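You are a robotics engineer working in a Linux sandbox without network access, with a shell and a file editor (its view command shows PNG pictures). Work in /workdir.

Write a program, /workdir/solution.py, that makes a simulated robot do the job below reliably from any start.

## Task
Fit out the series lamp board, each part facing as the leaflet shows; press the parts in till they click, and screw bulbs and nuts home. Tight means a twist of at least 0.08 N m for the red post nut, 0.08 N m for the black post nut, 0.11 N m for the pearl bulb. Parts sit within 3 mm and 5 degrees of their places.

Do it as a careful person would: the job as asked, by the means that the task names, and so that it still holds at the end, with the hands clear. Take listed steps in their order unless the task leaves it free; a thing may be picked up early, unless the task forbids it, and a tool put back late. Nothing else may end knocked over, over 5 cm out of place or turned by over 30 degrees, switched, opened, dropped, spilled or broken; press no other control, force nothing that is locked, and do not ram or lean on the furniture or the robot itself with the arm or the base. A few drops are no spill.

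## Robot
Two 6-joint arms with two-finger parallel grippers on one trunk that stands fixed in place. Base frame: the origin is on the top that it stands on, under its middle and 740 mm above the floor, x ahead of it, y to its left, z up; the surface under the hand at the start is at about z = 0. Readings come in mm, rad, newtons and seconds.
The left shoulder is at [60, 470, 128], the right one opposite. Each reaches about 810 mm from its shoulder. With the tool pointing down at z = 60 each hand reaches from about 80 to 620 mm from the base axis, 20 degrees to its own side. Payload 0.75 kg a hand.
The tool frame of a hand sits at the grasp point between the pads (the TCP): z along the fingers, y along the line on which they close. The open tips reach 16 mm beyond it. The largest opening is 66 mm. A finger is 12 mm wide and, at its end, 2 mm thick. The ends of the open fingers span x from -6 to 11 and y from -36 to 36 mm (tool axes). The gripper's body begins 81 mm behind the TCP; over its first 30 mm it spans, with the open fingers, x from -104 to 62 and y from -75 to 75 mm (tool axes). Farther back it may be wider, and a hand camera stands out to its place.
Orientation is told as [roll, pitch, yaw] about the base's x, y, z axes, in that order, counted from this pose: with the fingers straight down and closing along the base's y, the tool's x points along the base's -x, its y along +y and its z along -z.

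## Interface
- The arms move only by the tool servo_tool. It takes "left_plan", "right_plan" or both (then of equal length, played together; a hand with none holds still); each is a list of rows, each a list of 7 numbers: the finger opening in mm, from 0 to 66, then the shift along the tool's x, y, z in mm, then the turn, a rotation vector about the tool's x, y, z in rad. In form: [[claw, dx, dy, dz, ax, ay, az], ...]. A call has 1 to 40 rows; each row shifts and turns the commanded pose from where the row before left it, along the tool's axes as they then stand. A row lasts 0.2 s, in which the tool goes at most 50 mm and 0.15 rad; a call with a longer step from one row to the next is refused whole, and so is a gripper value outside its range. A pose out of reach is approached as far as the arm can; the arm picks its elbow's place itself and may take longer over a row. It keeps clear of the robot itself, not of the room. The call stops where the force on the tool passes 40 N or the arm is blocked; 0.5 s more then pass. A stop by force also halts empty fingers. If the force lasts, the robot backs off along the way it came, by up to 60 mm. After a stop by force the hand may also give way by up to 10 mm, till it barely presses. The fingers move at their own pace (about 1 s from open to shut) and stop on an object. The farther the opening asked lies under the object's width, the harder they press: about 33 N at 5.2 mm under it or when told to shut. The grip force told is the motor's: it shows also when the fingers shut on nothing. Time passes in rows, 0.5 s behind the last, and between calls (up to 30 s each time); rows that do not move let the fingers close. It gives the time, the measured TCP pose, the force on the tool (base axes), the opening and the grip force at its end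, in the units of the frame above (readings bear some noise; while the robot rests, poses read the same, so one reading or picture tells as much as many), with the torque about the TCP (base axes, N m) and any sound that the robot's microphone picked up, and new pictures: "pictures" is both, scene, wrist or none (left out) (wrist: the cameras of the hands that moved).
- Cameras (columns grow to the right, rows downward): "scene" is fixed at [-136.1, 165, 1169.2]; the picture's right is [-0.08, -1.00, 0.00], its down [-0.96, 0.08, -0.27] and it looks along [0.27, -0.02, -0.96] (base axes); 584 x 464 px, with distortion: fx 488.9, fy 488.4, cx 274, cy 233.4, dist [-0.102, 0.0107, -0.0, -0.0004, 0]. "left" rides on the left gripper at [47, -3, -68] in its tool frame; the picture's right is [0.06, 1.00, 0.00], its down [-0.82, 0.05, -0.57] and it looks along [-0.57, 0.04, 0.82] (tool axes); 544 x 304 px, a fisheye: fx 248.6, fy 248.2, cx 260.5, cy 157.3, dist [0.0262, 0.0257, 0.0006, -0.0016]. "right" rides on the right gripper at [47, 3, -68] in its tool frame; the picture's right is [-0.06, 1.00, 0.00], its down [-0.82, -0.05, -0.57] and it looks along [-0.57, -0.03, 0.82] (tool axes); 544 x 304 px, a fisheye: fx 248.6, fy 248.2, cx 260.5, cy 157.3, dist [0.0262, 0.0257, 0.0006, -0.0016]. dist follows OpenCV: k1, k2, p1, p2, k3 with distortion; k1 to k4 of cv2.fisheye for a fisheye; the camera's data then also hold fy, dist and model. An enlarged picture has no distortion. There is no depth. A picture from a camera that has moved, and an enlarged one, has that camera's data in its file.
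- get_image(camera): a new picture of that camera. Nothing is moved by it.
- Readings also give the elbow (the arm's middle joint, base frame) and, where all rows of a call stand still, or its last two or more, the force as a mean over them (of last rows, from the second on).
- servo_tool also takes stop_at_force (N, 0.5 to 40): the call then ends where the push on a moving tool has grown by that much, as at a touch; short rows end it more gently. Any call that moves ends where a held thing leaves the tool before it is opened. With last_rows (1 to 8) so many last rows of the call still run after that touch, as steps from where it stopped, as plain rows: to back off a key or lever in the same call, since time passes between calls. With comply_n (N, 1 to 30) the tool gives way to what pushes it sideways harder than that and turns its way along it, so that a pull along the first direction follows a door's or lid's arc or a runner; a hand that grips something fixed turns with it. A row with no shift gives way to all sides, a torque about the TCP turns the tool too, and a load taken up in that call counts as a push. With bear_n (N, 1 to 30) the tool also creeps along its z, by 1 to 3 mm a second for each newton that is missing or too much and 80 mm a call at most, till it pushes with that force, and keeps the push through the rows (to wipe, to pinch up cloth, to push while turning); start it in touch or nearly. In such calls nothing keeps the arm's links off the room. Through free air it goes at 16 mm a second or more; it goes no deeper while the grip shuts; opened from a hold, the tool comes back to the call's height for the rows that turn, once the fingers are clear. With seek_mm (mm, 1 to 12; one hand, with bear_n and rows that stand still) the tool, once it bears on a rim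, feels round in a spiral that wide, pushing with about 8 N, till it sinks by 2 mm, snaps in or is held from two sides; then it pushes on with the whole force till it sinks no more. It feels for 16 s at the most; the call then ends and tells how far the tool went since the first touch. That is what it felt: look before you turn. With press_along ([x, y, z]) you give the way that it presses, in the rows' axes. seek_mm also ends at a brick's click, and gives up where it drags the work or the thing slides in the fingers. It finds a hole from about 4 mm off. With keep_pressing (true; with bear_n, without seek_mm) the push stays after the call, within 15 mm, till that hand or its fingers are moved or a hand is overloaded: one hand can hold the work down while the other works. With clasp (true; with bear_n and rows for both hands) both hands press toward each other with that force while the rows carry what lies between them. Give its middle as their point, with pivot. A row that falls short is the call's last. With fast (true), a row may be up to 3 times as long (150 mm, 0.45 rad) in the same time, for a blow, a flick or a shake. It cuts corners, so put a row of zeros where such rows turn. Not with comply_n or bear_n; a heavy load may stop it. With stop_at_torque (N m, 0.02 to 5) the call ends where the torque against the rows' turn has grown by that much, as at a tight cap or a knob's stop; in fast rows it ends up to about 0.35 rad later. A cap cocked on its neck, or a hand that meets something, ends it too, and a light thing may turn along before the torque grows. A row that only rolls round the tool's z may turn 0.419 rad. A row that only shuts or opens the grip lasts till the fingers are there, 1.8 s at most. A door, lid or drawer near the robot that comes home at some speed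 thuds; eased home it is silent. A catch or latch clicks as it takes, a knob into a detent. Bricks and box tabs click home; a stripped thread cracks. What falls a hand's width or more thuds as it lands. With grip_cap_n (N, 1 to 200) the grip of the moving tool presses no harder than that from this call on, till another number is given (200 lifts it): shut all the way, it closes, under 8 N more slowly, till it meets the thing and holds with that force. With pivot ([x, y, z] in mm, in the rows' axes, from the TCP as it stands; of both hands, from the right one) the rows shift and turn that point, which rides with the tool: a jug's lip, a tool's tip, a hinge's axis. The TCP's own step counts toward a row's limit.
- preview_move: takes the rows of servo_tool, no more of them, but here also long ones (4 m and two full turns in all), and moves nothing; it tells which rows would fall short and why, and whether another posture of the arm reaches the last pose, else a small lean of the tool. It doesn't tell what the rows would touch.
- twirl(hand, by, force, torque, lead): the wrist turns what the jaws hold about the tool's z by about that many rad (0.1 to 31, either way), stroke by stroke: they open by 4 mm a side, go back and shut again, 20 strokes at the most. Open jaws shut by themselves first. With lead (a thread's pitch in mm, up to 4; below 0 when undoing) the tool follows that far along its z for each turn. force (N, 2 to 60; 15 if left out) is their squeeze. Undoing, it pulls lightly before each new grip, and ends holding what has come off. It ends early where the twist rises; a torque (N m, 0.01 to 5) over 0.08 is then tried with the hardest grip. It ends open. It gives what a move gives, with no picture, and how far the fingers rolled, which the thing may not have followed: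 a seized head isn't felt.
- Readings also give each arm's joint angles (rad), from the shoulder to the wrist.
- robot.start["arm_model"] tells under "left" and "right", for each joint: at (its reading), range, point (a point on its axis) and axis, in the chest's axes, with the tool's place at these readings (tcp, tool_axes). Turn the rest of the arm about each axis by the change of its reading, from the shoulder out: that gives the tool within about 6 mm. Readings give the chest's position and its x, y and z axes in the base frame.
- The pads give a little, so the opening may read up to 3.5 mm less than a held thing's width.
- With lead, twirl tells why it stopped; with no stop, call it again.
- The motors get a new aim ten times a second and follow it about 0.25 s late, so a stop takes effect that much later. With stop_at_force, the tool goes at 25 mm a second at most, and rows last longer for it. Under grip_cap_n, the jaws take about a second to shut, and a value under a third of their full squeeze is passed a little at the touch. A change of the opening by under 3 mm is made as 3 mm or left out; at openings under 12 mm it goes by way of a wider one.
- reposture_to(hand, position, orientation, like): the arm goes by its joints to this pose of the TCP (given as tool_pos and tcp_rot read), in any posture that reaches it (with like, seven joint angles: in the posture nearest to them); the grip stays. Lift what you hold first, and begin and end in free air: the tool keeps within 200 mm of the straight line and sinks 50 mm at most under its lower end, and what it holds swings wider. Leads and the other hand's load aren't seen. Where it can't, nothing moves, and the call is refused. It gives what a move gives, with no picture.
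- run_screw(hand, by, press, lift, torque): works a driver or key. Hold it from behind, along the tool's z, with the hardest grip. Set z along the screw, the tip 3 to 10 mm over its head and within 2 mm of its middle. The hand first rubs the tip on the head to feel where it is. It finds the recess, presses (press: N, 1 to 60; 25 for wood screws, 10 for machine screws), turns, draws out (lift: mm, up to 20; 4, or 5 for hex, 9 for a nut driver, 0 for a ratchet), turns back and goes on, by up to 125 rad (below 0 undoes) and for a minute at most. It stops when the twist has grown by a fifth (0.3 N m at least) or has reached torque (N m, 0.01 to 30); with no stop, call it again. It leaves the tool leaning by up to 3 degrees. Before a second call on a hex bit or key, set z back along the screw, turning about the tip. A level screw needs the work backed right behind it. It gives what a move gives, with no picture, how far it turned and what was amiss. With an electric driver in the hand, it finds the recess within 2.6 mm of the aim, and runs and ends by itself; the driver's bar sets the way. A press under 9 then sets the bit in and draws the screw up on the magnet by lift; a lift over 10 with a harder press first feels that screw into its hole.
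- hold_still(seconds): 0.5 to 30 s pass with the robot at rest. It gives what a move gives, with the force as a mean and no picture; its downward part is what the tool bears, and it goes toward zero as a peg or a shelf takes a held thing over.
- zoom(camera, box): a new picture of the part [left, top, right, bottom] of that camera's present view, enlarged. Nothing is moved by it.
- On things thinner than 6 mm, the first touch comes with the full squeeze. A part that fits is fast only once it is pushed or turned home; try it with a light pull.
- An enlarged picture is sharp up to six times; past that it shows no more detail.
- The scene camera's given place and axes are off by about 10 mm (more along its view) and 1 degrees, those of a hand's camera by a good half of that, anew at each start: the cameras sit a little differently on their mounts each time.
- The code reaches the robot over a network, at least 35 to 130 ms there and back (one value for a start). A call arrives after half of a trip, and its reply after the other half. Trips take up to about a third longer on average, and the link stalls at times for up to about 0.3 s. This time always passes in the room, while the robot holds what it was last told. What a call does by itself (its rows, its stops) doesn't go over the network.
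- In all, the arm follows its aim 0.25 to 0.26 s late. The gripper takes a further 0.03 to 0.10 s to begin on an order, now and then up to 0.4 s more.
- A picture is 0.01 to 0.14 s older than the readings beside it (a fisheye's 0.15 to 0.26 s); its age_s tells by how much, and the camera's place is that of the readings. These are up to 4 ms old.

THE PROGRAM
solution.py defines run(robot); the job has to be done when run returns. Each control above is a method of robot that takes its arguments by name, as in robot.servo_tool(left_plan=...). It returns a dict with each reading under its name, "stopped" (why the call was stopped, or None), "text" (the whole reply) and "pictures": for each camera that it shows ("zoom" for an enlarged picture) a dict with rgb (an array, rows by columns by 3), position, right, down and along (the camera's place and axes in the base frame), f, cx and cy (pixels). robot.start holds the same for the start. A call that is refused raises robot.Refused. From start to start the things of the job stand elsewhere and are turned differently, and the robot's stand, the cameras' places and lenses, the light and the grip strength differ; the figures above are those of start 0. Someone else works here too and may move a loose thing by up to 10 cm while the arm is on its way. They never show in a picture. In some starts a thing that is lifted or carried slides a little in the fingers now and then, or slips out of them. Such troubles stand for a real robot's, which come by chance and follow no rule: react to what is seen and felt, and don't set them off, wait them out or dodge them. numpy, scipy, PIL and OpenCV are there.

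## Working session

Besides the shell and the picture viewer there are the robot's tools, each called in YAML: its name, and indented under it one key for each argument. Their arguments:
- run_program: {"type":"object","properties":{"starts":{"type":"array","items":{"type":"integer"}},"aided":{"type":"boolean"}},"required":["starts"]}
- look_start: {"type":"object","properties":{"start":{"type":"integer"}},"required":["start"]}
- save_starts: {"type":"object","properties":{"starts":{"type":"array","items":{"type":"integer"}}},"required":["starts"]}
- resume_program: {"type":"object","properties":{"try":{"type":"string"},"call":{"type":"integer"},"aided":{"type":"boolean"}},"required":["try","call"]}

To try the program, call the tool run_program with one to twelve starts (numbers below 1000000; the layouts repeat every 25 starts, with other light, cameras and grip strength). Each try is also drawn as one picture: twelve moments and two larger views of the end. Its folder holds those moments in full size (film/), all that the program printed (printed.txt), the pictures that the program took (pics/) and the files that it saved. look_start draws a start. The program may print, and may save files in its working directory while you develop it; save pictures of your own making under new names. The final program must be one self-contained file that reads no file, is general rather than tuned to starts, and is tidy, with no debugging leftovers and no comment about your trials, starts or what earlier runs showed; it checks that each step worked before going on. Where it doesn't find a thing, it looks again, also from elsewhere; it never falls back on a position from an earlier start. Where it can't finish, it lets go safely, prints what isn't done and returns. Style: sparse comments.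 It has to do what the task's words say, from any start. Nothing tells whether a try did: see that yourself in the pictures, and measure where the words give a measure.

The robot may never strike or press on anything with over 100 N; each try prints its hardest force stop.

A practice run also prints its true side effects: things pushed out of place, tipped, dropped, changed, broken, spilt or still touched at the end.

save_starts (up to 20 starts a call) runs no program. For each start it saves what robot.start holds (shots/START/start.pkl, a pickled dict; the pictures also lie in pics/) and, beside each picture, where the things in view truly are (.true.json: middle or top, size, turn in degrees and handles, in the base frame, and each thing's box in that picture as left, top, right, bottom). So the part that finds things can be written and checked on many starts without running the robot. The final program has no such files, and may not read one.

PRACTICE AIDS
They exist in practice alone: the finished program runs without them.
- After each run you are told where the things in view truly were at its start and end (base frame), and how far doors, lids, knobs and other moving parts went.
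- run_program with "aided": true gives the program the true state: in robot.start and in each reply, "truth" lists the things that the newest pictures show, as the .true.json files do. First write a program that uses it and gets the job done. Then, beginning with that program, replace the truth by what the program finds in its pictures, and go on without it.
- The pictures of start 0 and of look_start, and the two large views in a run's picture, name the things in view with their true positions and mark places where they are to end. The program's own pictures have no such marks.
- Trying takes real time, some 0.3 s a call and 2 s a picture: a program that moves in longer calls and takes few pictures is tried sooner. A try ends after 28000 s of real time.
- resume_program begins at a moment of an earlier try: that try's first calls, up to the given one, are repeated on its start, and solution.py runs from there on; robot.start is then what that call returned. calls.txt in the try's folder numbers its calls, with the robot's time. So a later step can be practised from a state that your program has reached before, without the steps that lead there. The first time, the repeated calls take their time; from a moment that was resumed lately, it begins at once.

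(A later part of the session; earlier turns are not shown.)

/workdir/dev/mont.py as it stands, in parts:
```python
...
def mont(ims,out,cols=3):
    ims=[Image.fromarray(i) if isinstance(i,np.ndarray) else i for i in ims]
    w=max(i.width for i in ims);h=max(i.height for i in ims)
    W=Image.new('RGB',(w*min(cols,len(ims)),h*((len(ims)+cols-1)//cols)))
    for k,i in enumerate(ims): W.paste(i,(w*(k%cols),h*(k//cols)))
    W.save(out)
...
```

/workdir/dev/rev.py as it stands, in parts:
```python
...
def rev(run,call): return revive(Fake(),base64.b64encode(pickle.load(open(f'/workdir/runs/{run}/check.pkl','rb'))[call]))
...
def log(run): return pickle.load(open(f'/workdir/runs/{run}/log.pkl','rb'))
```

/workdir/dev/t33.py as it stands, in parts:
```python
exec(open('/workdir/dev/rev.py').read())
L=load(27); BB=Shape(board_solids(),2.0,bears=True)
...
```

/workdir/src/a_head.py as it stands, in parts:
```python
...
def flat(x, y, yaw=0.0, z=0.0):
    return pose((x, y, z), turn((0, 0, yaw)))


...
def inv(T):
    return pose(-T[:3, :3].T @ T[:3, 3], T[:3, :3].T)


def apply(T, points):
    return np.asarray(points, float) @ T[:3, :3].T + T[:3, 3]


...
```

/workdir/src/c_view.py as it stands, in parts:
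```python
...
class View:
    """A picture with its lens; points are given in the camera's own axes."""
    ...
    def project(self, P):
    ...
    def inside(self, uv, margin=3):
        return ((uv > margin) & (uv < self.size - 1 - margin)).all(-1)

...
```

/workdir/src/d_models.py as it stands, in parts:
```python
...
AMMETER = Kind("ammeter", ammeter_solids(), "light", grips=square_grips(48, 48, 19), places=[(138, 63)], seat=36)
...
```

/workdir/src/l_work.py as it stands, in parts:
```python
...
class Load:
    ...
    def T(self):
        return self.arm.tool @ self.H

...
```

```bash
cd /workdir && cat src/j_plan.py src/h_room.py
```

```text
# ---------------------------------------------------------------- choosing grasps and ways

class Grasp:
    """The tool's pose T in a part's axes, leaning about the line on which the fingers close."""

    def __init__(self, T, width, depth, lean, cost, play=16):
        self.T, self.width, self.depth, self.lean, self.cost = T, width, depth, lean, cost
        self.opening = min(66.0, round(width + play))


def leaning(lean):
    return turn((0, lean, 0)) @ DOWN_AXES


@lru_cache
def grasps_of(kind):
    """The grasps from above of an upright part."""
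    grasps = []
    for turned, width, height, depth in kind.grips:
        for lean in (0, 0.2, -0.2, 0.4, -0.4):
            rise = 0.0 if kind is BULB else max(0.0, depth * (np.cos(lean) - 1) + 5 * abs(np.sin(lean)))
            T = flat(0, 0, turned, height + rise) @ pose(rot=leaning(lean)) @ shift(0 if kind.thread else -2, 0, depth - TIP[2])
            grasps.append(Grasp(T, width, depth, lean, 60 * abs(lean) + 1.2 * max(depth - 14, 0)))
    return grasps


def pinches(thing, outward):
    """The nearly level lines on which the fingers may close on a thing as it lies: point, direction and width."""
    kind, rot = thing.kind, thing.T[:3, :3]
    _, width, height, _ = kind.grips[0]
    point, side = apply(thing.T, UP * height), np.cross(UP, rot[:, 2])
    if not kind.round:
        lines = [(point, rot @ (-np.sin(turned), np.cos(turned), 0), width) for turned, width, _, _ in kind.grips]
    elif norm(side) < 0.2:
        lines = [(point, turn(UP * k * np.pi / 8) @ np.cross(UP, outward), width) for k in range(16)]
    else:
        swings = (0, 0.3, -0.3, 0.6, -0.6) if kind is BULB else (0,)
        lines = [(point, s * turn(UP * swing) @ unit(side), width) for swing in swings for s in (1, -1)]
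    lines += [(thing.middle, s * rot[:, 2], kind.size[2]) for s in (1, -1) if kind is not BULB]
    return [line for line in lines if abs(line[1][2]) < 0.45]


def grasps_as_it_lies(thing, outward):
    depth, grasps = thing.kind.grips[0][3], []
    for point, line, width in pinches(thing, outward):
        x, tips = unit(np.cross(line, UP)), hand_points(round(width + 8))
        slack = 3.0 if thing.kind.round else np.clip(np.ptp(apply(thing.T, thing.kind.corners) @ x) / 2 - 11, 3, 25)
        for slide, lean in product((0, slack, -slack), np.arange(-9, 10) * 0.1):
            T = pose(point + slide * x, np.c_[x, line, np.cross(x, line)] @ leaning(lean)) @ shift(-2, 0, depth - TIP[2])
            rise = max(0.0, thing.floor + 2 - apply(T, tips[tips[:, 2] > 0])[:, 2].min())
            if rise < 5:
                G, cost = inv(thing.T) @ shift(z=rise) @ T, 30 * lean ** 2 + 4 * rise + 60 * abs(line[2]) + 25 * bool(slide)
                grasps += [Grasp(G, width, depth, lean, cost, 20), Grasp(G, width, depth, lean, cost + 25, 9)]
    return grasps


def ways_down(thing, grasp):
    """The turns in which a thing so held may be let go, each with its cost: upright, on its side, or as it lay."""
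    kind, up = thing.kind, grasp.T[2, :3]
    ways = [(0 if thing.standing else 400, thing.T[:3, :3])]
    if abs(up[1]) < 0.6 and not thing.standing:
        erect = np.arctan2(up[0], -up[2])
        leans = [(120 * abs(share), erect + share * kind.tipping) for share in np.linspace(-0.6, 0.6, 9)]
        if thing.T[2, 2] < -0.6:
            leans += [(200 + 100 * abs(off), erect + s * np.pi / 2 + off) for s in (1, -1) for off in (0, 0.15, -0.15)]
        for cost, lean in leans:
            if abs(wrap(lean)) < 0.95:
                rot = turn((np.arcsin(up[1]), 0, 0)) @ leaning(lean) @ grasp.T[:3, :3].T
                ways.append((cost + 30 * wrap(lean) ** 2 + 100 * abs(up[1]), rot))
    return ways


class Route:
    """One carry: an arm, its grasp, and the part's pose at the end; its purpose is to fit, relay or rescue the part."""

    def __init__(self, cost, arm, grasp, goal, purpose):
        self.cost, self.arm, self.grasp, self.goal, self.purpose = cost, arm, grasp, goal, purpose


class Room:
    """What is known to stand where."""

    def __init__(self, arms):
        self.arms = arms
        self.board = self.leaflet = None
        self.things, self.fitted, self.shunned = [], [], []
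        self.solids = board_solids()
        self.shape = Shape(self.solids, 2.0, bears=True)

    def add_fitted(self, kind, place):
        self.fitted.append((kind, place))
        self.solids += [s.moved(flat(*place, 0, kind.seat)) for s in kind.shape.solids]
        self.shape = Shape(self.solids, 2.0, bears=True)

    def blocks(self, without=None):
        """All obstacles but the robot itself; the board's body comes first."""
        blocks = [] if self.board is None else blocks_of(self.solids, self.board)
        if self.leaflet is not None:
            blocks += [Block(self.leaflet @ twist([0, 0, 0, 0, np.pi / 6, 0]) @ shift(z=150), (4, 214, 152)),
                       Block(self.leaflet @ shift(100, 0, 40), (80, 214, 40))]
        return blocks + [thing.block() for thing in self.things if thing is not without]

    def is_table(self, p):
        """Whether a point lies over the open table."""
        x, y, _ = (np.inf,) * 3 if self.leaflet is None else apply(inv(self.leaflet), p)
        return x < -22 or abs(y) > 215

    def own_blocks(self):
        bases = [arm.shoulder for arm in self.arms]
        mast = np.mean(bases, 0) - (60, 0, 0)
        return [post(p, r, h) for p in bases for r, h in ((100, 70), (60, 170))] + [post(mast, 52, 70), post(mast, 28, 900)]

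    def rate(self, arm, T, opening, blocks, own, ground=0.0, least=3.0, ample=14.0):
        """The cost of standing at T: infinite where the arm can't, or where the hand would touch something."""
        stretch = arm.stretch(T)
        if stretch > FULL_STRETCH - 2:
            return np.inf
        points = apply(T, hand_points(opening))
        if points[:, 2].min() < ground + 0.5:
            return np.inf
        clear = gap(points, blocks, ample)
        if clear < least:
            return np.inf
        q = arm.calibration.joints(T)
        margin = np.minimum(q - JOINT_RANGE[:, 0], JOINT_RANGE[:, 1] - q).min()
        clear_of_self = gap(points, own, 26.0)
        if margin < 0.16 or q[4] < 0.25 or clear_of_self < 4:
            return np.inf
        if clear_of_self < 26 or arm.near_foot(T):
            clear_of_self = min([clear_of_self] + [foot_gap(arm, arm.raised(T, h)) - 13 for h in (0, 35)])
        if clear_of_self < (4 if least > 0 else -5):
            return np.inf
        return (60 * (1 - clear / ample) ** 2 + 0.15 * (26 - clear_of_self) ** 2 + 0.025 * max(stretch - 560, 0) ** 2
                + 1.5 * abs(q[5]))

    def rate_place(self, arm, kind, place, H, width):
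        """The cost of holding a part at its place, with its pose H in the tool's axes, and that pose of the part."""
        own, blocks = self.own_blocks(), self.blocks()[1:]
        best = (np.inf, None)
        for yaw in np.arange(0, 6.28, kind.period or np.pi / 8):
            S = self.board @ flat(*place, yaw, kind.seat)
            T = S @ inv(H)
            entering = arm.stretch(shift(z=kind.entry - kind.seat) @ T)
            if entering < FULL_STRETCH + 1:
                cost = self.rate(arm, T, min(width + 8, 66.0), blocks, own, TOP, 0.3, 5.0) + max(entering - 590, 0)
                best = min(best, (cost, S), key=lambda entry: entry[0])
        return best

    def endings(self, kind, place):
        """The routes that end at a place of the board, cheapest first, without their beginnings."""
        routes, known = [], {}
        for arm in self.arms:
            for grasp in grasps_of(kind):
                if kind.thread and grasp.lean:
                    continue
                key = (arm, grasp.depth if kind.thread else grasp)
                if key not in known:
                    known[key] = grasp, self.rate_place(arm, kind, place, inv(grasp.T), grasp.width)
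                first, (cost, S) = known[key]
                if cost < np.inf:
                    routes.append(Route(cost + grasp.cost, arm, grasp, S @ first.T @ inv(grasp.T), "fit"))
        return sorted(routes, key=lambda route: route.cost)

    def direct_routes(self, thing, endings):
        blocks, own, routes = self.blocks(thing), self.own_blocks(), []
        for end in endings:
            T = thing.T @ end.grasp.T
            cost = self.rate(end.arm, T, end.grasp.opening, blocks, own)
            if cost < np.inf:
                spin = abs(end.arm.joints(T)[5] - end.arm.joints(end.goal @ end.grasp.T)[5])
                routes.append(Route(cost + end.cost + spin, end.arm, end.grasp, end.goal, "fit"))
        return sorted(routes, key=lambda route: route.cost)

    def free_spots(self, thing, arms):
        """Empty spots of the table, the handiest for all the given arms first."""
        x, y = np.meshgrid(np.arange(0, 480, 20.0), np.arange(-500, 501, 20.0))
        spots = np.c_[x.ravel(), y.ravel(), np.full(x.size, 8.0)]
        clear = np.min([block.distance(spots) for block in self.blocks(thing) + self.own_blocks()], 0)
        clear -= thing.kind.size[:2].min() / 2
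        reach = np.array([np.linalg.norm(spots[:, :2] - arm.shoulder[:2], axis=1) for arm in arms])
        cost = (np.maximum(reach.max(0) - 540, 0) + np.maximum(260 - reach.min(0), 0) + 1.5 * np.maximum(55 - clear, 0)
                + 0.03 * np.linalg.norm(spots[:, :2] - thing.T[:2, 3], axis=1))
        return [spots[k, :2] for k in np.argsort(cost) if clear[k] > 18 and reach[:, k].max() < 680]

    def relay_routes(self, thing, endings):
        """Routes that stand the thing on the table, where one of the endings can take it up."""
        kind, blocks, own = thing.kind, self.blocks(thing), self.own_blocks()
        beginnings = [(self.rate(arm, thing.T @ grasp.T, grasp.opening, blocks, own) + grasp.cost, arm, grasp)
                      for arm in self.arms for grasp in grasps_of(kind)]
        beginnings = sorted((b for b in beginnings if b[0] < np.inf), key=lambda b: b[0])
        routes = []
        for first in self.arms:
            for second in self.arms:
                begins = [b for b in beginnings if b[1] is first][:14]
                ends = [end for end in endings if end.arm is second][:16]
                if not begins or not ends:
                    continue
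                for k, spot in enumerate(self.free_spots(thing, (first, second))[:60]):
                    if k >= 8 and min((r.cost for r in routes), default=np.inf) < begins[0][0] + ends[0].cost + 20 + k:
                        break
                    for yaw in np.arange(12) * np.pi / 6:
                        Q = flat(*spot, yaw)
                        if gap(apply(Q, kind.shape.points[::6]), blocks + own, 15.0) < 15:
                            continue
                        a, grasp = self.cheapest(first, Q, [(b[0], b[2]) for b in begins], blocks, own)
                        if a < np.inf:
                            b, _ = self.cheapest(second, Q, [(end.cost, end.grasp) for end in ends], blocks, own)
                            if b < np.inf:
                                routes.append(Route(a + b, first, grasp, Q, "relay"))
        return sorted(routes, key=lambda route: route.cost)

    def rescue_routes(self, thing):
        """Routes that take a thing up, however it lies, and set it down on a roomy spot, upright if that can be."""
        kind, blocks, own, floor = thing.kind, self.blocks(thing), self.own_blocks(), thing.floor
        plans, routes = [], []
        for arm in self.arms:
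            for grasp in grasps_as_it_lies(thing, unit((thing.middle - arm.shoulder) * (1, 1, 0))):
                T = thing.T @ grasp.T
                cost = grasp.cost + stoop(T)
                cost += 60 * sum(norm((inv(T) @ other)[:3, :3] - np.eye(3)) < 0.4 for other in self.shunned)
                if cost < np.inf:
                    cost += self.rate(arm, T, grasp.opening, blocks[bool(floor):], own, floor - 1, -1.5, 8.0)
                for more, rot in ways_down(thing, grasp) if cost < np.inf else ():
                    plans.append((cost + more + stoop(kind.lying(rot, 0, 0, 0) @ grasp.T), arm, grasp, rot))
        spots = {arm: self.free_spots(thing, [arm])[:60:3] for arm in self.arms}
        for cost, arm, grasp, rot in sorted((plan for plan in plans if plan[0] < np.inf), key=lambda plan: plan[0])[:40]:
            goals = (kind.lying(turn(UP * yaw) @ rot, *spot, 0) for spot in spots[arm] for yaw in np.arange(12) * np.pi / 6)
            for Q in goals:
                more = self.rate(arm, Q @ grasp.T, min(66.0, grasp.opening + 8), blocks, own, -3, 8.0)
                if more < 12 and gap(apply(Q, kind.whole.points[::6]), blocks + own, 20.0) >= 20:
                    routes.append(Route(cost + more, arm, grasp, Q, "rescue"))
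                    break
            if len(routes) >= 8:
                break
        return sorted(routes, key=lambda route: route.cost)

    def cheapest(self, arm, P, offers, blocks, own):
        """The least of the offers (cost, grasp), sorted by cost, with the cost of that grasp at P added."""
        best = (np.inf, None)
        for cost, grasp in offers:
            if cost >= best[0]:
                break
            total = cost + self.rate(arm, P @ grasp.T, grasp.opening, blocks, own, least=8.0)
            best = min(best, (total, grasp), key=lambda entry: entry[0])
        return best

    def crossing(self, arm, goal, load=None):
        """Joint angles that lead up, across and down to `goal`; `load` holds points of what is carried."""
        points = hand_points(max(round(arm.opening), round(arm.claw)))
        points = points if load is None else np.r_[points, load]
        blocks, start, best = self.blocks(), arm.tool, (-np.inf, None)
        own = self.own_blocks()
        pace = 1.0 if load is None else 0.55
        for floor, draw in ((100, 0), (100, 70), (125, 0), (150, 0), (150, 70), (150, 150), (200, 0), (200, 150), (270, 150)):
            lifted = [arm.raised(T, max(0, floor - apply(T, points)[:, 2].min())) for T in (start, goal)]
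            a, b = (arm.joints(T) for T in lifted)
            middle = arm.calibration.tool((a + b) / 2)
            inward = -draw * unit((middle[:3, 3] - arm.shoulder) * (1, 1, 0))
            bulge = arm.joints(shift(*inward) @ middle) - (a + b) / 2
            n = int(max(np.abs(b - a).max() / 0.125, np.abs(b - a)[:3].sum() / (0.1 * pace))) + 2
            steps = np.cumsum(np.r_[0.5, np.ones(n - 2), 0.5]) / (n - 1)
            across = [a + t * (b - a) + np.sin(np.pi * t) * bulge * (draw > 0) for t in steps]
            swept = [apply(arm.calibration.tool(q), points) for q in across]
            ends = min(gap(swept[0], own, 24.0), gap(swept[-1], own, 24.0))
            clear = min(min(gap(p, blocks, 24.0), gap(p, own, 24.0) - ends + 24, p[:, 2].min() - 58) for p in swept)
            if clear > best[0]:
                best = (clear, arm.line(lifted[0], 40 * pace) + across + arm.line(goal, 20.0, lifted[1]))
            if clear >= 20:
                break
        dbg("      crossing", floor, draw, best[0], len(best[1]))
        return best[1]


# ---------------------------------------------------------------- keeping clear

class Block:
    """An obstacle: a box of half sizes `half`, grown sideways by `radius`."""

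    def __init__(self, T, half, radius=0.0):
        self.T, self.half, self.radius = T, np.array(half, float), radius
        self.extent = np.abs(T[:3, :3]) @ (self.half + [radius, radius, 0])

    def distance(self, points):
        d = np.abs((points - self.T[:3, 3]) @ self.T[:3, :3]) - self.half
        side = np.hypot(*np.maximum(d[:, :2], 0).T) + np.minimum(d[:, :2].max(1), 0) - self.radius
        return np.hypot(np.maximum(side, 0), np.maximum(d[:, 2], 0)) + np.minimum(np.maximum(side, d[:, 2]), 0)


def block_round(corners, T, round_):
    lo, hi = corners.min(0), corners.max(0)
    half = (hi - lo) / 2
    return Block(T @ pose(lo + half), half * UP, half[0]) if round_ else Block(T @ pose(lo + half), half)


def blocks_of(solids, T):
    return [block_round(s.rings.reshape(-1, 3), T, len(s.rings[0]) > 4) for s in solids if np.ptp(s.rings[..., 2]) > 1]


def post(p, radius, height):
    return Block(shift(p[0], p[1], height / 2), UP * height / 2, radius)


def gap(points, blocks, enough=30.0):
    """The least distance between the points and the blocks, as far as it matters."""
    lo, hi = points.min(0), points.max(0)
    for block in blocks:
        centre = block.T[:3, 3]
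        if (np.maximum(lo - centre, centre - hi) - block.extent).max() < enough:
            enough = min(enough, float(block.distance(points).min()))
    return enough


@lru_cache
def hand_points(opening):
    """Points on the hand's surface, in the tool's axes."""
    points = []
    for back in (0, 5, 10, 16, 23, 31, 40, 50, 62, 78, 97):
        for x in np.linspace(-1, 1, 3 + back // 30) * (6 + 0.28 * back) + 2.5:
            for y in (0.1 * back, 2 + 0.445 * back):
                points += [(x, s * (opening / 2 + y), 16 - back) for s in (1, -1)]
    rim = [(62, 0), (62, 25), (30, 45), (25, 75), (0, 75), (-25, 75), (-35, 35), (-70, 25), (-104, 20), (-104, 0)]
    points += [(x, s * y, z) for x, y in rim for s in (1, -1) for z in (-81, -111, -150)]
    points += [(47, 0, -55), (65, 0, -62), (0, 0, -81), (-50, 0, -81)]
    return np.r_[np.array(points, float), ring(100, -190, n=8), ring(100, -240, n=8)]


def stoop(T):
    """The cost of the hand's body coming near the table."""
    points = hand_points(66.0)
    height = apply(T, points[points[:, 2] < -50])[:, 2].min()
    return 3 * max(12 - height, 0) if height > 4 else np.inf


def foot_gap(arm, T):
    """How far the robot reckons the hand to be from the arm's foot: by its readings, and with the fingers wide open."""
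    points = apply(arm.chain.forward(arm.joints(T)), hand_points(66.0))
    return gap(points, [Block(shift(*arm.chain.shoulder[:2], 49), UP * 27, 103)], 40.0)


class Thing:
    """A loose thing as it was last seen."""

    def __init__(self, kind, T, quality=1.0, fit=None):
        self.kind, self.T, self.quality, self.fit = kind, T, quality, fit

    @property
    def floor(self):
        """The level on which it rests."""
        return TOP if self.kind.lowest(self.T) > TOP / 2 else 0.0

    @property
    def middle(self):
        return apply(self.T, self.kind.middle)

    @property
    def standing(self):
        """Whether it stands upright on the table."""
        return self.T[2, 2] > 0.99 and not self.floor

    def block(self):
        return block_round(self.kind.corners, self.T, self.kind.round)
```

```bash
cd /workdir && awk '/^== ammeter/{f=1} f' runs/031_start9/dbg.txt | cut -c1-230 | grep -v crossing | head -90; cat src/i_detect.py
```

```text
== ammeter (138, 63) call 248 clock 431.40
  route right fit [ 406.42 -175.66] 5.91 lean 0 w 48 d 4.00 at [ 229.59 -352.63] 132.32 end tilt 0.00 0.00
    part 63 0.86 0.86 [ 0.05  0.71 -1.31  0.1  -0.67 -0.07]
    near 65 0.75 [-0.21 -0.11  0.53  0.02 -0.51 -0.02]
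      settled 1 [0.19 0.7  0.68]
    grip 46.80 48 32.50
      HALT clock: 446.5 | stopped in row 6 (right hand): the held thing left the tool; the commanded pose is now the measured one
  SETBACK stopped in row 6 (right hand): the held thing left the tool; the commanded pose is now the measured one 
  LOST at [ 227.98 -353.     97.26] 257
        look 66
    hints right [(0.33, [166.0, -437.0, 30.0]), (0.38, [179.0, -403.0, 13.0]), (0.64, [271.0, -230.0, 23.0])]
    hints right []
    hints right []
    hints right [(0.33, [22.0, -33.0, 23.0]), (0.4, [277.0, -227.0, 32.0]), (0.32, [356.0, -349.0, 23.0]), (0.55, [278.0, -82.0, 51.0])]
    hints right []
    hints right []
    hints right []
    hints right []
    hints right []
    hints right []
    hints right []
    hints right [(0.68, [179.0, -402.0, 13.0])]
    hints right []
    hints scene [(0.45, [100.0, -485.0, 24.0]), (0.61, [173.0, -411.0, 24.0]), (0.6, [19.0, -476.0, 24.0]), (0.52, [341.0, -486.0, 24.0]), (0.49, [316.0, -547.0, 34.0]), (0.67, [426.0, -448.0, 24.0]), (0.52, [-33.0, -437.0, 24.0])
    hints scene [(0.43, [11.0, 40.0, 23.0]), (0.56, [176.0, -404.0, 25.0]), (0.47, [17.0, -8.0, 24.0]), (0.35, [299.0, -223.0, 24.0])]
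    hints scene [(0.36, [38.0, 6.0, 24.0])]
    hints scene []
    hints scene [(0.5, [585.0, -543.0, 23.0]), (0.56, [429.0, -482.0, 23.0]), (0.52, [343.0, -487.0, 24.0]), (0.55, [318.0, -555.0, 24.0]), (0.4, [508.0, -537.0, 24.0])]
    hints scene [(0.43, [299.0, -221.0, 24.0]), (0.38, [412.0, -226.0, 24.0])]
    hints scene []
    hints scene []
    hints right []
    hints right []
    hints right [(0.31, [65.0, -413.0, 25.0])]
    hints right [(0.31, [-29.0, -498.0, 27.0])]
  lacking ['ammeter'] 142
    hints right [(0.47, [437.0, -434.0, 24.0])]
    hints right []
    hints right []
    hints right []
    hints right []
  lacking ['ammeter'] 108
    hints left []
    hints right []
    hints right []
    hints right [(0.34, [12.0, -473.0, 13.0])]
    hints right []
  lacking ['ammeter'] 72
    hints right [(0.5, [275.0, -220.0, 26.0]), (0.35, [178.0, -403.0, 13.0])]
    hints right []
    hints right []
  lacking ['ammeter'] 58
    hints left []
  lacking ['ammeter'] 47
    hints right []
  lacking ['ammeter'] 36
    hints right []
  lacking ['ammeter'] 32
    hints right [(0.31, [-5.0, -356.0, 23.0])]
  lacking ['ammeter'] 25
    hints left [(0.35, [153.0, 595.0, 23.0]), (0.33, [3.0, 351.0, 23.0])]
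  lacking ['ammeter'] 20
    hints left [(0.39, [278.0, 96.0, 72.0])]
  lacking ['ammeter'] 13
    hints left []
  lacking ['ammeter'] 9
    hints right []
  lacking ['ammeter'] 6
    hints right [(0.46, [406.0, -179.0, 71.0])]
  lacking ['ammeter'] 4
    hints left []
  lacking ['ammeter'] 3
    hints left [(0.37, [49.0, 23.0, 23.0])]
  lacking ['ammeter'] 2
    hints right []
  lacking ['ammeter'] 1
    hints left [(0.47, [431.0, 105.0, 24.0])]
  lacking ['ammeter'] 0
    hints left []
    hints left []
    hints left []
    hints left []
    hints right []
    hints right []
    hints right []
    hints right []
    hints right []
    hints right []
    hints right []
    hints right []
# ---------------------------------------------------------------- finding things in a picture

TABLE = np.array([[-70.0, -610.0], [680.0, 610.0]])


def on_plane(view, camera, uv, z=0.0):
    """Where the pixels' rays meet the level z; far away for rays that miss it."""
    rays = view.rays(uv) @ camera[:3, :3].T
    return camera[:3, 3] + rays * ((z - camera[2, 3]) / np.minimum(rays[:, 2], -1e-3))[:, None]


def from_above(view, camera, z, cell):
    """The picture laid out on the level z over the table: its colours, which cells are in view, and their places."""
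    x, y = np.meshgrid(*(np.arange(a, b, cell) for a, b in TABLE.T), indexing="ij")
    places = np.stack([x, y, np.full_like(x, z)], -1)
    P = apply(inv(camera), places)
    uv = view.project(P)
    return view.sample(uv), view.inside(uv) & (P[..., 2] > 0.3 * np.linalg.norm(P, axis=-1)), places


def table_colour(view, camera):
    colours, seen, _ = from_above(view, camera, 0.0, 8.0)
    colours = colours[seen]
    grey = colours[(colours.max(1) < 1.45 * colours.min(1)) & (colours.mean(1) > 55) & (colours.mean(1) < 200)]
    return np.median(grey, 0) if len(grey) > 20 else PALETTE[MATERIAL["table"]]


def find_board(view, camera, shape, others=()):
    """The board's fit in the camera's axes, sought all over the table by the colour of its wood."""
    cell = 5.0
    colours, seen, places = from_above(view, camera, TOP, cell)
    r, g, b = np.moveaxis(colours / table_colour(view, camera), -1, 0)
    wood = seen & (r > 1.25 * g) & (r > 1.4 * b) & (r < 2.6 * g)
    bare = seen & (np.abs(np.log((r + 0.01) / (b + 0.01))) < 0.15) & (g > 0.7) & (g < 1.3)
    votes = wood.astype(np.float32) - bare
    grid = np.stack(np.meshgrid(*[np.arange(-42, 43) * cell] * 2, indexing="ij"), -1)
    best = (0.0, np.eye(4))
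    for yaw in np.arange(0, np.pi, np.pi / 60):
        inside = (np.abs(grid @ turn((0, 0, yaw))[:2, :2]) < (180, 100)).all(-1)
        total = cv2.filter2D(votes, -1, inside.astype(np.float32), borderType=cv2.BORDER_CONSTANT)
        k = np.unravel_index(total.argmax(), total.shape)
        if total[k] > best[0]:
            best = (total[k], flat(*places[k][:2], yaw))
    guesses = [inv(camera) @ best[1] @ flat(0, 0, yaw) for yaw in (0, np.pi)]
    reach = 45 * view.f[0] / max(norm(guesses[0][:3, 3]), 100)
    fits = [find_pose(view, shape, T, np.array([30, 30, 20, 0.03, 0.03, 0.08]), reach, others, about=(0, 0, TOP))
            for T in guesses]
    return max(fits, key=lambda fit: fit.score)


def find_leaflet(view, camera):
    """The leaflet's pose by the white of its lower and side margins, and how plainly they show."""
    light = (view.image / table_colour(view, camera)).min(2)
    lean = twist([0, 0, 0, 0, np.pi / 6, 0])
    along, up = np.linspace(-200, 200, 25), np.linspace(10, 200, 12)
    border = [((y, 4), (y, -10)) for y in along] + [((s * 206, z), (s * 220, z)) for z in up for s in (1, -1)]
    border = apply(lean, np.pad(np.array(border), ((0, 0), (0, 0), (1, 0))))
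    x, y = np.meshgrid(np.arange(380, 680, 5.0), np.arange(-330, 330, 5.0))
    spots = np.c_[x.ravel(), y.ravel(), np.zeros(x.size)]
    best = (0.0, None)
    for yaw in np.linspace(-0.08, 0.08, 5):
        uv = view.project(apply(inv(camera), spots[:, None, None] + border @ turn((0, 0, yaw)).T))
        u, v = np.moveaxis(np.clip(np.round(uv), 0, view.size - 1).astype(int), -1, 0)
        inner, outer = np.moveaxis(light[v, u], -1, 0)
        score = (np.clip((inner - outer) / 0.3, -0.3, 1) * (inner > 1.25) * view.inside(uv).all(-1)).mean(1)
        if score.max() > best[0]:
            best = (float(score.max()), flat(*spots[score.argmax(), :2], yaw))
    return best


HUE_OF = {"white": "light", "cream": "light", "black": "dark", "bore": "dark", "red": "red", "teal": "teal",
          "beech": "yellow"}
LOOKS = {**HUE_OF, "pit": "dark", "well": "dark"}


def levels(view, camera):
    """The picture's colours as multiples of the table's nearby."""
    level = view.image / table_colour(view, camera)
    mean = level.mean(2)
    bare = (level.max(2) < 1.2 * level.min(2)) & (mean > 0.65) & (mean < 1.25)
    small = cv2.resize(np.dstack([mean * bare, bare]).astype(np.float32), (32, 32), interpolation=cv2.INTER_AREA)
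    small = cv2.GaussianBlur(small, (0, 0), 2.5)
    return level / cv2.resize((small[..., 0] + 0.02) / (small[..., 1] + 0.02), tuple(view.size))[..., None]


def hues(level, lax=0.0):
    """Masks of the parts' colours; lax ones allow for glare and shade."""
    r, g, b = np.moveaxis(level, -1, 0)
    return {"light": (level.min(-1) > 1.22 - 0.22 * lax) & (r < 1.3 * g),
            "dark": (level.max(-1) < 0.66 + 0.34 * lax) & ((g < 1.35 * r) & (r < 1.5 * g) | (lax > 0)),
            "red": (r > (1.9 - 0.72 * lax) * g) & (r > 0.6 - 0.3 * lax),
            "teal": np.minimum(g, b) > (1.3 - 0.15 * lax) * r,
            "yellow": (g > 1.3 * b) & (r > 1.08 * g) & (r < 1.5 * g)}


def likeness(view, level, kind, T, others, cells=72):
    """How well a thing's colours show where the pose T puts them, and nowhere round about."""
    uv = view.project(apply(T, kind.shape.points))
    if view.inside(uv, 0).mean() < 0.85:
        return 0.0
    pad = 0.2 * np.ptp(uv, axis=0).min()
    grid = np.stack(np.meshgrid(*np.linspace(uv.min(0) - pad, uv.max(0) + pad, cells).T), -1).reshape(-1, 2)
    rays = view.rays(grid)
    depth, material, normal = kind.shape.cast(inv(T)[:3, 3], rays @ T[:3, :3])
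    lit = (normal @ (view.told[2, :3] @ T[:3, :3]) > 0.5) & (normal @ T[2, :3] < -0.3)
    plain = view.inside(grid, 0)
    for other, To in others:
        plain &= other.cast(inv(To)[:3, 3], rays @ To[:3, :3])[0] >= depth
    if plain[material >= 0].sum() < 0.6 * (material >= 0).sum():
        return 0.0
    colours = level[tuple(np.clip(np.round(grid), 0, view.size - 1).astype(int).T[::-1])]
    masks, shares = hues(colours, 1.0), []
    masks["dark"] |= colours.max(1) < 0.75 * np.percentile(colours.max(1), 90)
    for name, hue in HUE_OF.items():
        own = ndimage.binary_erosion((material == MATERIAL[name]).reshape(cells, -1)).ravel()
        own &= plain & lit
        if own.sum() >= 3:
            stains = hues(colours)["dark"][own].mean() if name == "white" else 0.0
            shares.append(masks[hue][own].mean() - 4 * stains)
    outside = plain & ~ndimage.binary_dilation((material >= 0).reshape(cells, -1), iterations=2).ravel()
    spill = hues(colours, -0.6 * (kind.hue == "dark"))[kind.hue][outside].sum() / max((material >= 0).sum(), 1)
    return float(np.clip(min(shares, default=0.0) / 0.8, 0, 1) * np.exp(-3 * spill))


def covered(view, others, hue=None):
    """The pixels that known shapes take up; of a shape that bears, only its solids of the given hue count."""
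    mask = np.zeros(view.rgb.shape[:2], np.uint8)
    for shape, T in others:
        for solid in shape.solids:
            P = apply(T, solid.rings.reshape(-1, 3))
            if P[:, 2].min() > 5 and not (hue and shape.bears and LOOKS.get(solid.material) != hue):
                cv2.fillConvexPoly(mask, cv2.convexHull(np.clip(view.project(P), -1e4, 1e4).astype(np.int32)), 1)
    return mask > 0


def blots(view, camera, mask, grain=2):
    """The patches of a mask that may be things: their area, middle pixel and direction."""
    mask = cv2.morphologyEx(mask.astype(np.uint8), cv2.MORPH_OPEN, np.ones((grain, grain)))
    for contour in cv2.findContours(mask, cv2.RETR_EXTERNAL, cv2.CHAIN_APPROX_NONE)[0]:
        hull = cv2.convexHull(contour)
        middle, size, angle = cv2.minAreaRect(on_plane(view, camera, hull, 15.0)[:, :2].astype(np.float32))
        if len(contour) > 20 and (TABLE[0] < middle).all() and (middle < TABLE[1]).all() and min(size) > 9:
            yaw = np.radians(angle) + (np.pi / 2 if size[1] > size[0] else 0)
            yield cv2.contourArea(hull), view.project(apply(inv(camera), np.r_[middle, 15.0])), yaw


def explained(view, camera, things, pixel):
    u, v = np.clip(pixel, 0, view.size - 1).astype(int)
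    return covered(view, [(thing.kind.shape, inv(camera) @ thing.T) for thing in things])[v, u]


def area_seen(view, kind, T):
    return cv2.contourArea(cv2.convexHull(view.project(apply(T, kind.shape.points[::3])).astype(np.float32)))


def rank_guesses(view, camera, guesses, reach, whole=False):
    """Guesses (kind, pose in the room) with the shift that lays each best on the picture's edges, the best first."""
    ranked = []
    for kind, P in guesses:
        T = inv(camera) @ P
        line = Outline(view, kind.whole if whole else kind.shape, T, (), "wood" if P[2, 3] > TOP - 1 else "table", 70)
        if len(line) >= 20:
            shifts, grain = likely_shifts(view, line, T, max(reach * view.f[0] / norm(T[:3, 3]), 4), 1 if guesses[1:] else 3)
            ranked += [(score, kind, T, line, pixels, grain) for score, pixels in shifts]
    return sorted(ranked, key=lambda entry: -entry[0])


def identify(view, camera, level, others, guesses, reach=12.0):
    """The thing that best explains the picture, out of guesses (kind, pose in the room) up to `reach` mm off."""

    def spread(kind):
        return np.array([reach, reach, 5, 0.02, 0.02, 0.15 if kind.period else 0.001])

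    def judge(kind, start, prior, pixels):
        fit = fit_pose(view, kind.shape, start, spread(kind), pixels, prior, others, about=kind.middle)
        like = likeness(view, level, kind, fit.T, others) if fit.score > 0.3 else 0.0
        return Thing(kind, camera @ fit.T, fit.score * (0.2 + 0.8 * like), fit)

    ranked, tried, best = rank_guesses(view, camera, guesses, reach), [], None
    for score, kind, T, line, pixels, grain in ranked:
        tried.append(kind)
        if tried.count(kind) <= 3 and score > 0.7 * ranked[0][0]:
            thing = judge(kind, shifted(view, line, T, pixels, spread(kind), kind.middle), T, 3.0 * grain + 2)
            first = thing.T
            for yaw in kind.lookalike_turns() if tried.count(kind) == 1 and thing.fit.score > 0.4 else ():
                turned = inv(camera) @ first @ flat(0, 0, yaw)
                thing = max(thing, judge(kind, turned, turned, 4.0), key=lambda thing: thing.quality)
            if best is None or thing.quality > best.quality:
                best = thing
    return best


def find_things(view, camera, level, others, known):
    """The things standing on the table in a picture, but for those already known there."""
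    free, found = ~covered(view, others), []
    patches = [(*blot, hue) for hue, mask in hues(level).items() for blot in blots(view, camera, mask & free)]
    for area, pixel, yaw, hue in sorted(patches, key=lambda patch: -patch[0]):
        if explained(view, camera, known + found, pixel):
            continue
        guesses = []
        for kind in KINDS:
            x, y, _ = on_plane(view, camera, pixel, 0.7 * kind.size[2])[0]
            if kind.hue == hue and 0.3 < area / area_seen(view, kind, inv(camera) @ flat(x, y, yaw)) < 2.2:
                guesses += [(kind, flat(x, y, yaw + a)) for a in kind.yaws(np.pi if kind.size[0] > 100 else np.pi / 12)]
        thing = identify(view, camera, level, others, guesses)
        if thing and thing.quality > 0.4:
            x, y, _ = on_plane(view, camera, view.project(apply(inv(camera), thing.middle)), thing.kind.middle[2])[0]
            found.append(Thing(thing.kind, flat(x, y, yaw_of(thing.T)), thing.quality))
    return found


def find_fallen(view, camera, level, others, known, kind, board):
    """The things of a kind that lie any way up in a picture, on the table or on the board."""
    grain = max(2, round(3 * view.f[0] / camera[2, 3]))
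    taken = [(thing.kind.shape, inv(camera) @ thing.T) for thing in known]
    patches, found = [], []
    for hue in {kind.hue, HUE_OF.get(kind.shape.solids[0].material, kind.hue)}:
        free = ~ndimage.binary_dilation(covered(view, others + taken, hue), iterations=max(grain // 2, 1))
        patches += blots(view, camera, hues(level)[hue] & free, grain)
    for area, pixel, _ in sorted(patches, key=lambda patch: -patch[0])[:8]:
        over_board = (np.abs(apply(inv(board), on_plane(view, camera, pixel, TOP + 10)[0])[:2]) < (182, 102)).all()
        floor = TOP if over_board else 0.0
        x, y, _ = on_plane(view, camera, pixel, floor + 0.6 * kind.size.min())[0]
        if explained(view, camera, found, pixel) or not 0.15 < area / area_seen(view, kind, inv(camera) @ flat(x, y, 0, floor)) < 6:
            continue
        guesses = [(kind, kind.lying(rot, x, y, floor)) for rot in kind.falls()]
        spread, things = np.array([10, 10, 10, 0.25, 0.25, 0.25]), []
        for _, _, T, line, pixels, coarse in rank_guesses(view, camera, guesses, 0.3 * kind.size.max() + 4, True)[:20]:
            start = shifted(view, line, T, pixels, spread * [1, 1, 1, 0.1, 0.1, 0.1], kind.middle)
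            fit = fit_pose(view, kind.whole, start, spread, 3.0 * coarse + 2, T, others + taken, about=kind.middle)
            if fit.score > 0.3:
                P, quality = camera @ fit.T, fit.score * (0.2 + 0.8 * likeness(view, level, kind, fit.T, others + taken))
                down = kind.rests[(kind.rests @ P[2, :3]).argmin()]
                sway = np.cross(down, P[2, :3])
                if norm(sway) < 0.2 and down @ P[2, :3] < 0:
                    things.append(Thing(kind, P @ pose(kind.middle, turn(-sway)) @ pose(-kind.middle), quality))
                else:
                    things.append(Thing(kind, P, 0.8 * quality))
        thing = max(things, key=lambda thing: thing.quality, default=None)
        if thing and thing.quality > 0.3:
            ray, high = thing.middle - camera[:3, 3], kind.lowest(thing.T) - floor
            if abs(high) < 6 or not over_board:
                thing.T = shift(*-ray * high / ray[2]) @ thing.T
            found.append(thing)
    return found
```

```bash
cd /workdir && cat dev/rev.py dev/env.py dev/mont.py; cat src/d_models.py
```

```text
exec(open('/workdir/dev/env.py').read())
import zlib,base64
_h=open('/workdir/dev/hooks.py').read(); _d=dbg
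exec(_h[_h.index('class Counter'):_h.index('def dump')].replace('_pk','pickle').replace('_zl','zlib').replace('_b64','base64').replace('_tm','time'))
class Fake: start={}; Refused=Exception
NK={k.name:k for k in KINDS}
def rev(run,call): return revive(Fake(),base64.b64encode(pickle.load(open(f'/workdir/runs/{run}/check.pkl','rb'))[call]))
def shape_of(e):
    S=board_solids()
    for k,p in e.get('fitted',[]): S+=[s.moved(flat(*p,0,NK[k].seat)) for s in NK[k].shape.solids]
    return Shape(S,2.0,bears=True)
def others_of(e):
    o=[(shape_of(e),inv(e['cam'])@e['board'])]+([(LEAFLET,inv(e['cam'])@e['leaflet'])] if e.get('leaflet') is not None else [])
    if e.get('mount') is not None: o+=[(Shape(finger_solids(e['op']),0.7),inv(e['mount']))]
    return o
def log(run): return pickle.load(open(f'/workdir/runs/{run}/log.pkl','rb'))
import glob,pickle,sys,json,time
from scipy.optimize import least_squares
for f in sorted(glob.glob('/workdir/src/[a-y]_*.py')): exec(compile(open(f).read(),f,'exec'))
exec(open('/workdir/dev/dims.py').read()); exec(open('/workdir/dev/mont.py').read().split("if __name__")[0])
np.set_printoptions(suppress=True,linewidth=160,precision=2)
def load(r): return pickle.load(open(glob.glob(f'/workdir/runs/{r:03d}_*/log.pkl')[0],'rb'))
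def dbg(*a): pass
def keep(*a,**k): return 0
def deg(v): return np.asarray(v)*[1,1,1,57.3,57.3,57.3]
exec(open('/workdir/dev/truth.py').read())
BOARD=Shape(board_solids(),2.0)
KD=dict(zip(('switch','pilot','socket','cover','voltmeter','ammeter','knob','fuse','red nut','black nut','bulb','rack'),KINDS)); SHAPES={k:v.shape for k,v in KD.items()}; KN={v:k for k,v in KD.items()}
def runs(r,s=None): return sorted(glob.glob(f'/workdir/runs/{r:03d}_start*'))
def loadpic(f):
    d=json.load(open(f[:-4]+'.json')); d['rgb']=np.array(Image.open(f).convert('RGB')); return d
def dbg_heard(r): pass
import sys,pickle,numpy as np
from PIL import Image
def mont(ims,out,cols=3):
    ims=[Image.fromarray(i) if isinstance(i,np.ndarray) else i for i in ims]
    w=max(i.width for i in ims);h=max(i.height for i in ims)
    W=Image.new('RGB',(w*min(cols,len(ims)),h*((len(ims)+cols-1)//cols)))
    for k,i in enumerate(ims): W.paste(i,(w*(k%cols),h*(k//cols)))
    W.save(out)
if __name__=='__main__':
    L=pickle.load(open(sys.argv[1],'rb'))
    idx=eval(sys.argv[2])
    mont([L[i]['pic']['rgb'] for i in idx],'/workdir/pics/m.png',int(sys.argv[3]) if len(sys.argv)>3 else 3)
# ---------------------------------------------------------------- the board, its parts and the fingers

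TOP = 48.0


def board_solids():
    S = [box(360, 200, 0, TOP, "wood", lines=[1], uprights=False), decal(rect(110.2, 40.2, TOP, 110, -62), "cream")]
    S += [decal(rect(19.6, 34.6, TOP, x, -62), "pit") for x in (-135, -107, -79, -51)]
    S += [decal(rect(41.6, 34.6, TOP, -12, -62), "pit"), decal(ring(42.5, TOP, 68, 63), "pit"),
          decal(rect(38.6, 38.6, TOP, 138, 63), "pit")]
    for x in (-140, -70, 0):
        S += [drum(52, TOP, 55.6, "cream", x, 63), drum(38, 55.6, 76, "cream", x, 63, lines=[1]),
              decal(ring(26.6, 76, x, 63), "well")]
    for x in (-135, -60):
        S += [box(53.7, 25.7, TOP, 59.7, "white", x, 4), decal(rect(34.6, 12.6, 59.7, x, 4), "pit")]
    S += [drum(5, TOP, 58, "steel", 20, 4, 12, lines=[], uprights=False)]
    S += [decal(ring(2.4, TOP, 20 + 19 * np.sin(a), 4 + 19 * np.cos(a), 10), "white") for a in 0.698 * np.arange(4)]
    for x, colour in ((85, "red"), (140, "black")):
        stud = [ring(d, z, x, 4, 12) for d, z in ((6, 53), (6, 63), (4, 65))]
        S += [drum(21, TOP, 53, colour, x, 4), Solid(stud, "brass", lines=[0, 2])]
    return S


def module_solids(extra=0.0):
    body = [rect(22 + extra, 39.9, 12.5), rect(22 + extra, 39.9, 21.9), rect(19.5 + extra, 37.7, 24)]
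    return [box(19 + extra, 34, 0, 11, "slate", lines=[], uprights=False), box(26 + extra, 46, 11, 12.5, "white"),
            Solid(body, "white")]


def switch_solids():
    def sloped(corners):
        return corners + np.outer(26.05 + 0.113 * corners[:, 1], UP)

    return module_solids() + [Solid([rect(16, 31.4, 23), sloped(rect(16, 31.4, 0))], "white", lines=[1]),
                              Solid([sloped(rect(8, 3.7, z, 0, 11.65)) for z in (-0.1, 0.25)], "red", [1], False)]


def socket_solids():
    holes = ((7.1, 0, 10.5), (5.4, 9.5, -9), (5.4, -9.5, -9))
    return module_solids(22) + [decal(ring(d, 24, x, y, 16), "bore") for d, x, y in holes]


def cover_solids():
    ends = [-92.0] + [x + s * 11.3 for x in (-67, -39, -11, 17) for s in (-1, 1)] + [33.7, 78.3, 92.0]
    bars = [(184, 8.7, 0, s * 24.65) for s in (1, -1)] + [(b - a, 40.6, (a + b) / 2, 0) for a, b in zip(ends[::2], ends[1::2])]
    return [box(w, l, 0, 9, "teal", x, y, lines=[1], uprights=False, walls="shade") for w, l, x, y in bars]


def voltmeter_solids():
    return [drum(42, 0, 12, "black", lines=[], uprights=False),
            Solid([ring(50.4, 12), ring(50.4, 23.9), ring(48.3, 25.2)], "black"),
            decal(ring(43.8, 25.2, n=40), "cream"), box(26, 7.8, 25.2, 25.9, "black", 0, -11.8)]


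def ammeter_solids():
    return [box(38, 38, 0, 12, "black", lines=[], uprights=False), box(47.8, 47.8, 11.8, 25.3, "black"),
            decal(rect(42.8, 42.8, 26), "cream"), decal(rect(25.5, 7.8, 26.15, 0, -11.4), "black")]


def bore_below(d):
    return decal(ring(d, 0, n=16), "bore", 2).moved(pose(rot=DOWN_AXES))


def knob_solids():
    return [drum(26, 0, 10, "black", walls="shade"), Solid([ring(26, 10), ring(23, 18)], "black", lines=[1]),
            decal(rect(2.3, 9.5, 18, 0, 6.7), "white", 3), bore_below(5.6)]


def fuse_solids():
    return [box(34, 12, 0, 9, "brass", lines=[], uprights=False), cushion(46, 18, 8.6, 15, 1.3, "white"),
            cushion(36, 14, 14.7, 28.8, 2.05, "white")]


def rack_solids():
    return [box(220, 50, 0, 20, "beech")] + [decal(ring(28.6, 20, x), "pit") for x in (-75, 0, 75)]


def bulb_solids():
    globe = [ring(44.4 * np.cos(a), 52.7 + 22.2 * np.sin(a)) for a in np.radians(np.linspace(-42, 86, 11))]
    return [Solid([ring(22, 0), ring(24.6, 2), ring(24.6, 23.6)], "steel", lines=[0, 1]),
            Solid([ring(25.8, 23.6), ring(32.5, 37.8)], "white", lines=[0]), Solid(globe, "white", lines=range(1, 11))]


def nut_solids(colour):
    return [drum(16.8, 0, 18, colour), decal(ring(6.4, 18, n=16), "bore", 2), bore_below(6.4)]


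def finger_solids(opening):
    sections = ((35.8, 17.3, -30, -0.7, 13.25), (10, 1.55, 16, 3, 0.68))
    fingers = [Solid([rect(w, l, z, x, s * (opening / 2 + y)) for w, l, z, x, y in sections], "finger", lines=[1])
               for s in (1, -1)]
    return fingers + [box(137, 145, -34, -30, "finger", -51.5, s * (opening / 2 + 77.5), lines=[], uprights=False)
                      for s in (1, -1)]


def resting_faces(solids, middle):
    """The outward normals of the faces on which a body can lie."""
    corners = np.concatenate([s.rings.reshape(-1, 3) for s in solids if np.ptp(s.rings[..., 2]) > 1])
    hull = ConvexHull(corners)
    a, b, c = np.moveaxis(corners[hull.simplices], 1, 0)
    normals, offsets = hull.equations[:, :3], hull.equations[:, 3]
    feet = middle - normals * (normals @ middle + offsets)[:, None]
    area = np.linalg.norm(np.cross(b - a, c - a), axis=1)
    width = area / np.linalg.norm([b - a, c - b, a - c], axis=2).max(0)
    return normals[((feet @ normals.T + offsets).max(1) < 0.8) & (area > 24) & (width > 1.7)]


class Kind:
    """A sort of thing, the ways to hold it, and its places on the board.

    It looks the same after a turn by `period` (0: any turn), and no tilt beyond `upset` has to be told apart.
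    Its bottom meets the board at the height `entry`, sinks freely to `rest` and is home at `seat`.
    A grip is (turn, width, height of the contact, length of finger beyond the contact);
    a thread is (pitch, turns from end to end, twist that counts as tight in N m).
    """

    def __init__(self, name, solids, hue, period=2 * np.pi, grips=(), places=(), entry=TOP, seat=TOP, thread=None,
                 upset=np.pi):
        self.name, self.hue, self.period, self.grips, self.places = name, hue, period, grips, places
        self.entry, self.seat, self.thread, self.upset = entry, seat, thread, upset
        self.rest = seat + (thread[0] * thread[1] if thread else 2.0)
        corners = np.concatenate([s.rings.reshape(-1, 3) for s in solids])
        self.size = np.r_[2 * np.abs(corners[:, :2]).max(0), corners[:, 2].max()]
        self.middle = UP * self.size[2] / 2
        self.round = len(solids[0].rings[0]) > 4
        spacing = float(np.clip(self.size.max() / 55, 0.4, 1.5))
        self.shape, self.whole = Shape(solids, spacing), Shape([s.edged() for s in solids], spacing, 0.45)
        self.corners = np.r_[rect(*self.size[:2], 0), rect(*self.size)]
        self.hover = 6.0 if self.size[0] > 100 else 3.0
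        self.rests = resting_faces(solids, self.middle)
        self.tipping = np.arctan2(np.ptp(solids[0].rings[0, :, :2], axis=0).min(), 1.1 * self.size[2])

    def yaws(self, step):
        return np.arange(0, max(self.period - 1e-6, 1e-6), step)

    def falls(self):
        """The turns in which it may lie after a fall."""
        ways = np.arange(0, self.period or 1, np.pi / 2)
        tilts = [turn((t, 0, 0)) @ turn((0, 0, way)) for t in (0, 0.6, 1.2, 1.7, 2.4, np.pi) if t <= self.upset
                 for way in (ways if 0 < t < np.pi else ways[:1])]
        return [turn((0, 0, yaw)) @ tilt for tilt in tilts for yaw in np.arange(24) * np.pi / 12]

    def lowest(self, T):
        return float((self.whole.points @ T[2, :3]).min() + T[2, 3])

    def lying(self, rot, x, y, floor):
        """Its pose when turned by `rot`, with its middle over (x, y) and its lowest point on the level `floor`."""
        middle = rot @ self.middle
        return pose((x - middle[0], y - middle[1], floor - self.lowest(pose(rot=rot))), rot)

    def lookalike_turns(self):
        """The turns after which only its marks tell a difference."""
        return [] if self.round else self.yaws(np.pi / 2 if abs(self.size[0] - self.size[1]) < 5 else np.pi)[1:]


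def square_grips(across_y, across_x, height):
    return [(k * np.pi / 2, across_x if k % 2 else across_y, height, 4.0) for k in range(4)]


def round_grips(width, height, depth, count=16):
    return [(k * 2 * np.pi / count, width, height, depth) for k in range(count)]


SWITCH = Kind("switch module", switch_solids(), "light", grips=square_grips(40, 22, 18.5),
              places=[(-135, -62), (-107, -62), (-79, -62)], seat=37)
PILOT = Kind("pilot lamp module", module_solids() + [box(16.8, 32.8, 24, 25.3, "red")], "light", np.pi,
             square_grips(40, 22, 18.5), [(-51, -62)], seat=37)
SOCKET = Kind("three-pin module", socket_solids(), "light", grips=square_grips(40, 44, 18.5), places=[(-12, -62)],
              seat=37)
COVER = Kind("cover plate", cover_solids(), "teal", grips=[(0, 58, 5.5, 3), (np.pi, 58, 5.5, 3)],
             places=[(-68, -62)], entry=61, upset=0)
VOLTMETER = Kind("voltmeter", voltmeter_solids(), "light", grips=round_grips(50.4, 19, 4.5), places=[(68, 63)], seat=36)
AMMETER = Kind("ammeter", ammeter_solids(), "light", grips=square_grips(48, 48, 19), places=[(138, 63)], seat=36)
KNOB = Kind("knob", knob_solids(), "dark", grips=round_grips(26, 7.5, 4), places=[(20, 4)], entry=58, seat=48)
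FUSE = Kind("fuse carrier", fuse_solids(), "light", np.pi, square_grips(14, 36, 21.5), [(-135, 4), (-60, 4)],
            entry=60, seat=51)
RED_NUT, BLACK_NUT = (Kind(colour + " nut", nut_solids(colour), hue, 0, round_grips(16.8, 10, 5), [(x, 4)], 65, 53,
                           (1.0, 6, 0.08), upset=1.7) for colour, hue, x in (("red", "red", 85), ("black", "dark", 140)))
BULB = Kind("bulb", bulb_solids(), "light", 0, round_grips(44, 52.5, 14) + round_grips(44, 52.5, 26),
            [(-70, 63), (-140, 63), (0, 63)], 76, 56.5, (3.6, 2.5, 0.11))
RACK = Kind("rack", rack_solids(), "yellow", np.pi)

STEPS = [[SWITCH, PILOT, SOCKET], [COVER], [VOLTMETER, AMMETER], [KNOB, FUSE], [RED_NUT, BLACK_NUT], [BULB]]
KINDS = [kind for step in STEPS for kind in step] + [RACK]
LEAFLET = Shape([box(1, 420, 0, 297, "white").moved(twist([0, 0, 0, 0, np.pi / 6, 0]))], 8.0)
```

```bash
cd /workdir && cat > dev/t35.py <<'E'
exec(open('/workdir/dev/rev.py').read())
L=log('031_start9')
print(len(L))
idx=[i for i in range(66,130) if L[i]['tag']=='scan' and L[i]['eye']=='right']
P=flat(179,-402.5,np.radians(138))
ims=[]
for i in idx:
    e=L[i]; v=View(e['pic']); T=inv(e['cam'])@P
    uv=v.project(apply(T,AMMETER.middle)[None])[0]
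    if v.inside(uv[None],0)[0] and T[2,3]>0:
        im=e['pic']['rgb'].copy(); im=cv2.resize(im,(400,400)); cv2.putText(im,str(i),(5,20),0,0.7,(255,255,0),2); ims.append(im); print(i,uv.round(),v.size,e['cam'][:3,3].round())
mont(ims[:12],'/workdir/pics/m.png',4)
E
python3 dev/t35.py
```

```text
436
67 [401. 178.] [544 544] [ 268. -430.  270.]
70 [357. 195.] [544 544] [ 287. -468.  399.]
74 [265. 260.] [544 544] [ 188. -324.  208.]
75 [243. 270.] [544 544] [ 166. -309.  209.]
78 [273. 139.] [544 544] [ 212. -348.  207.]
79 [344. 192.] [544 544] [ 189. -327.  209.]
102 [288. 230.] [544 544] [ 279. -465.  369.]
```

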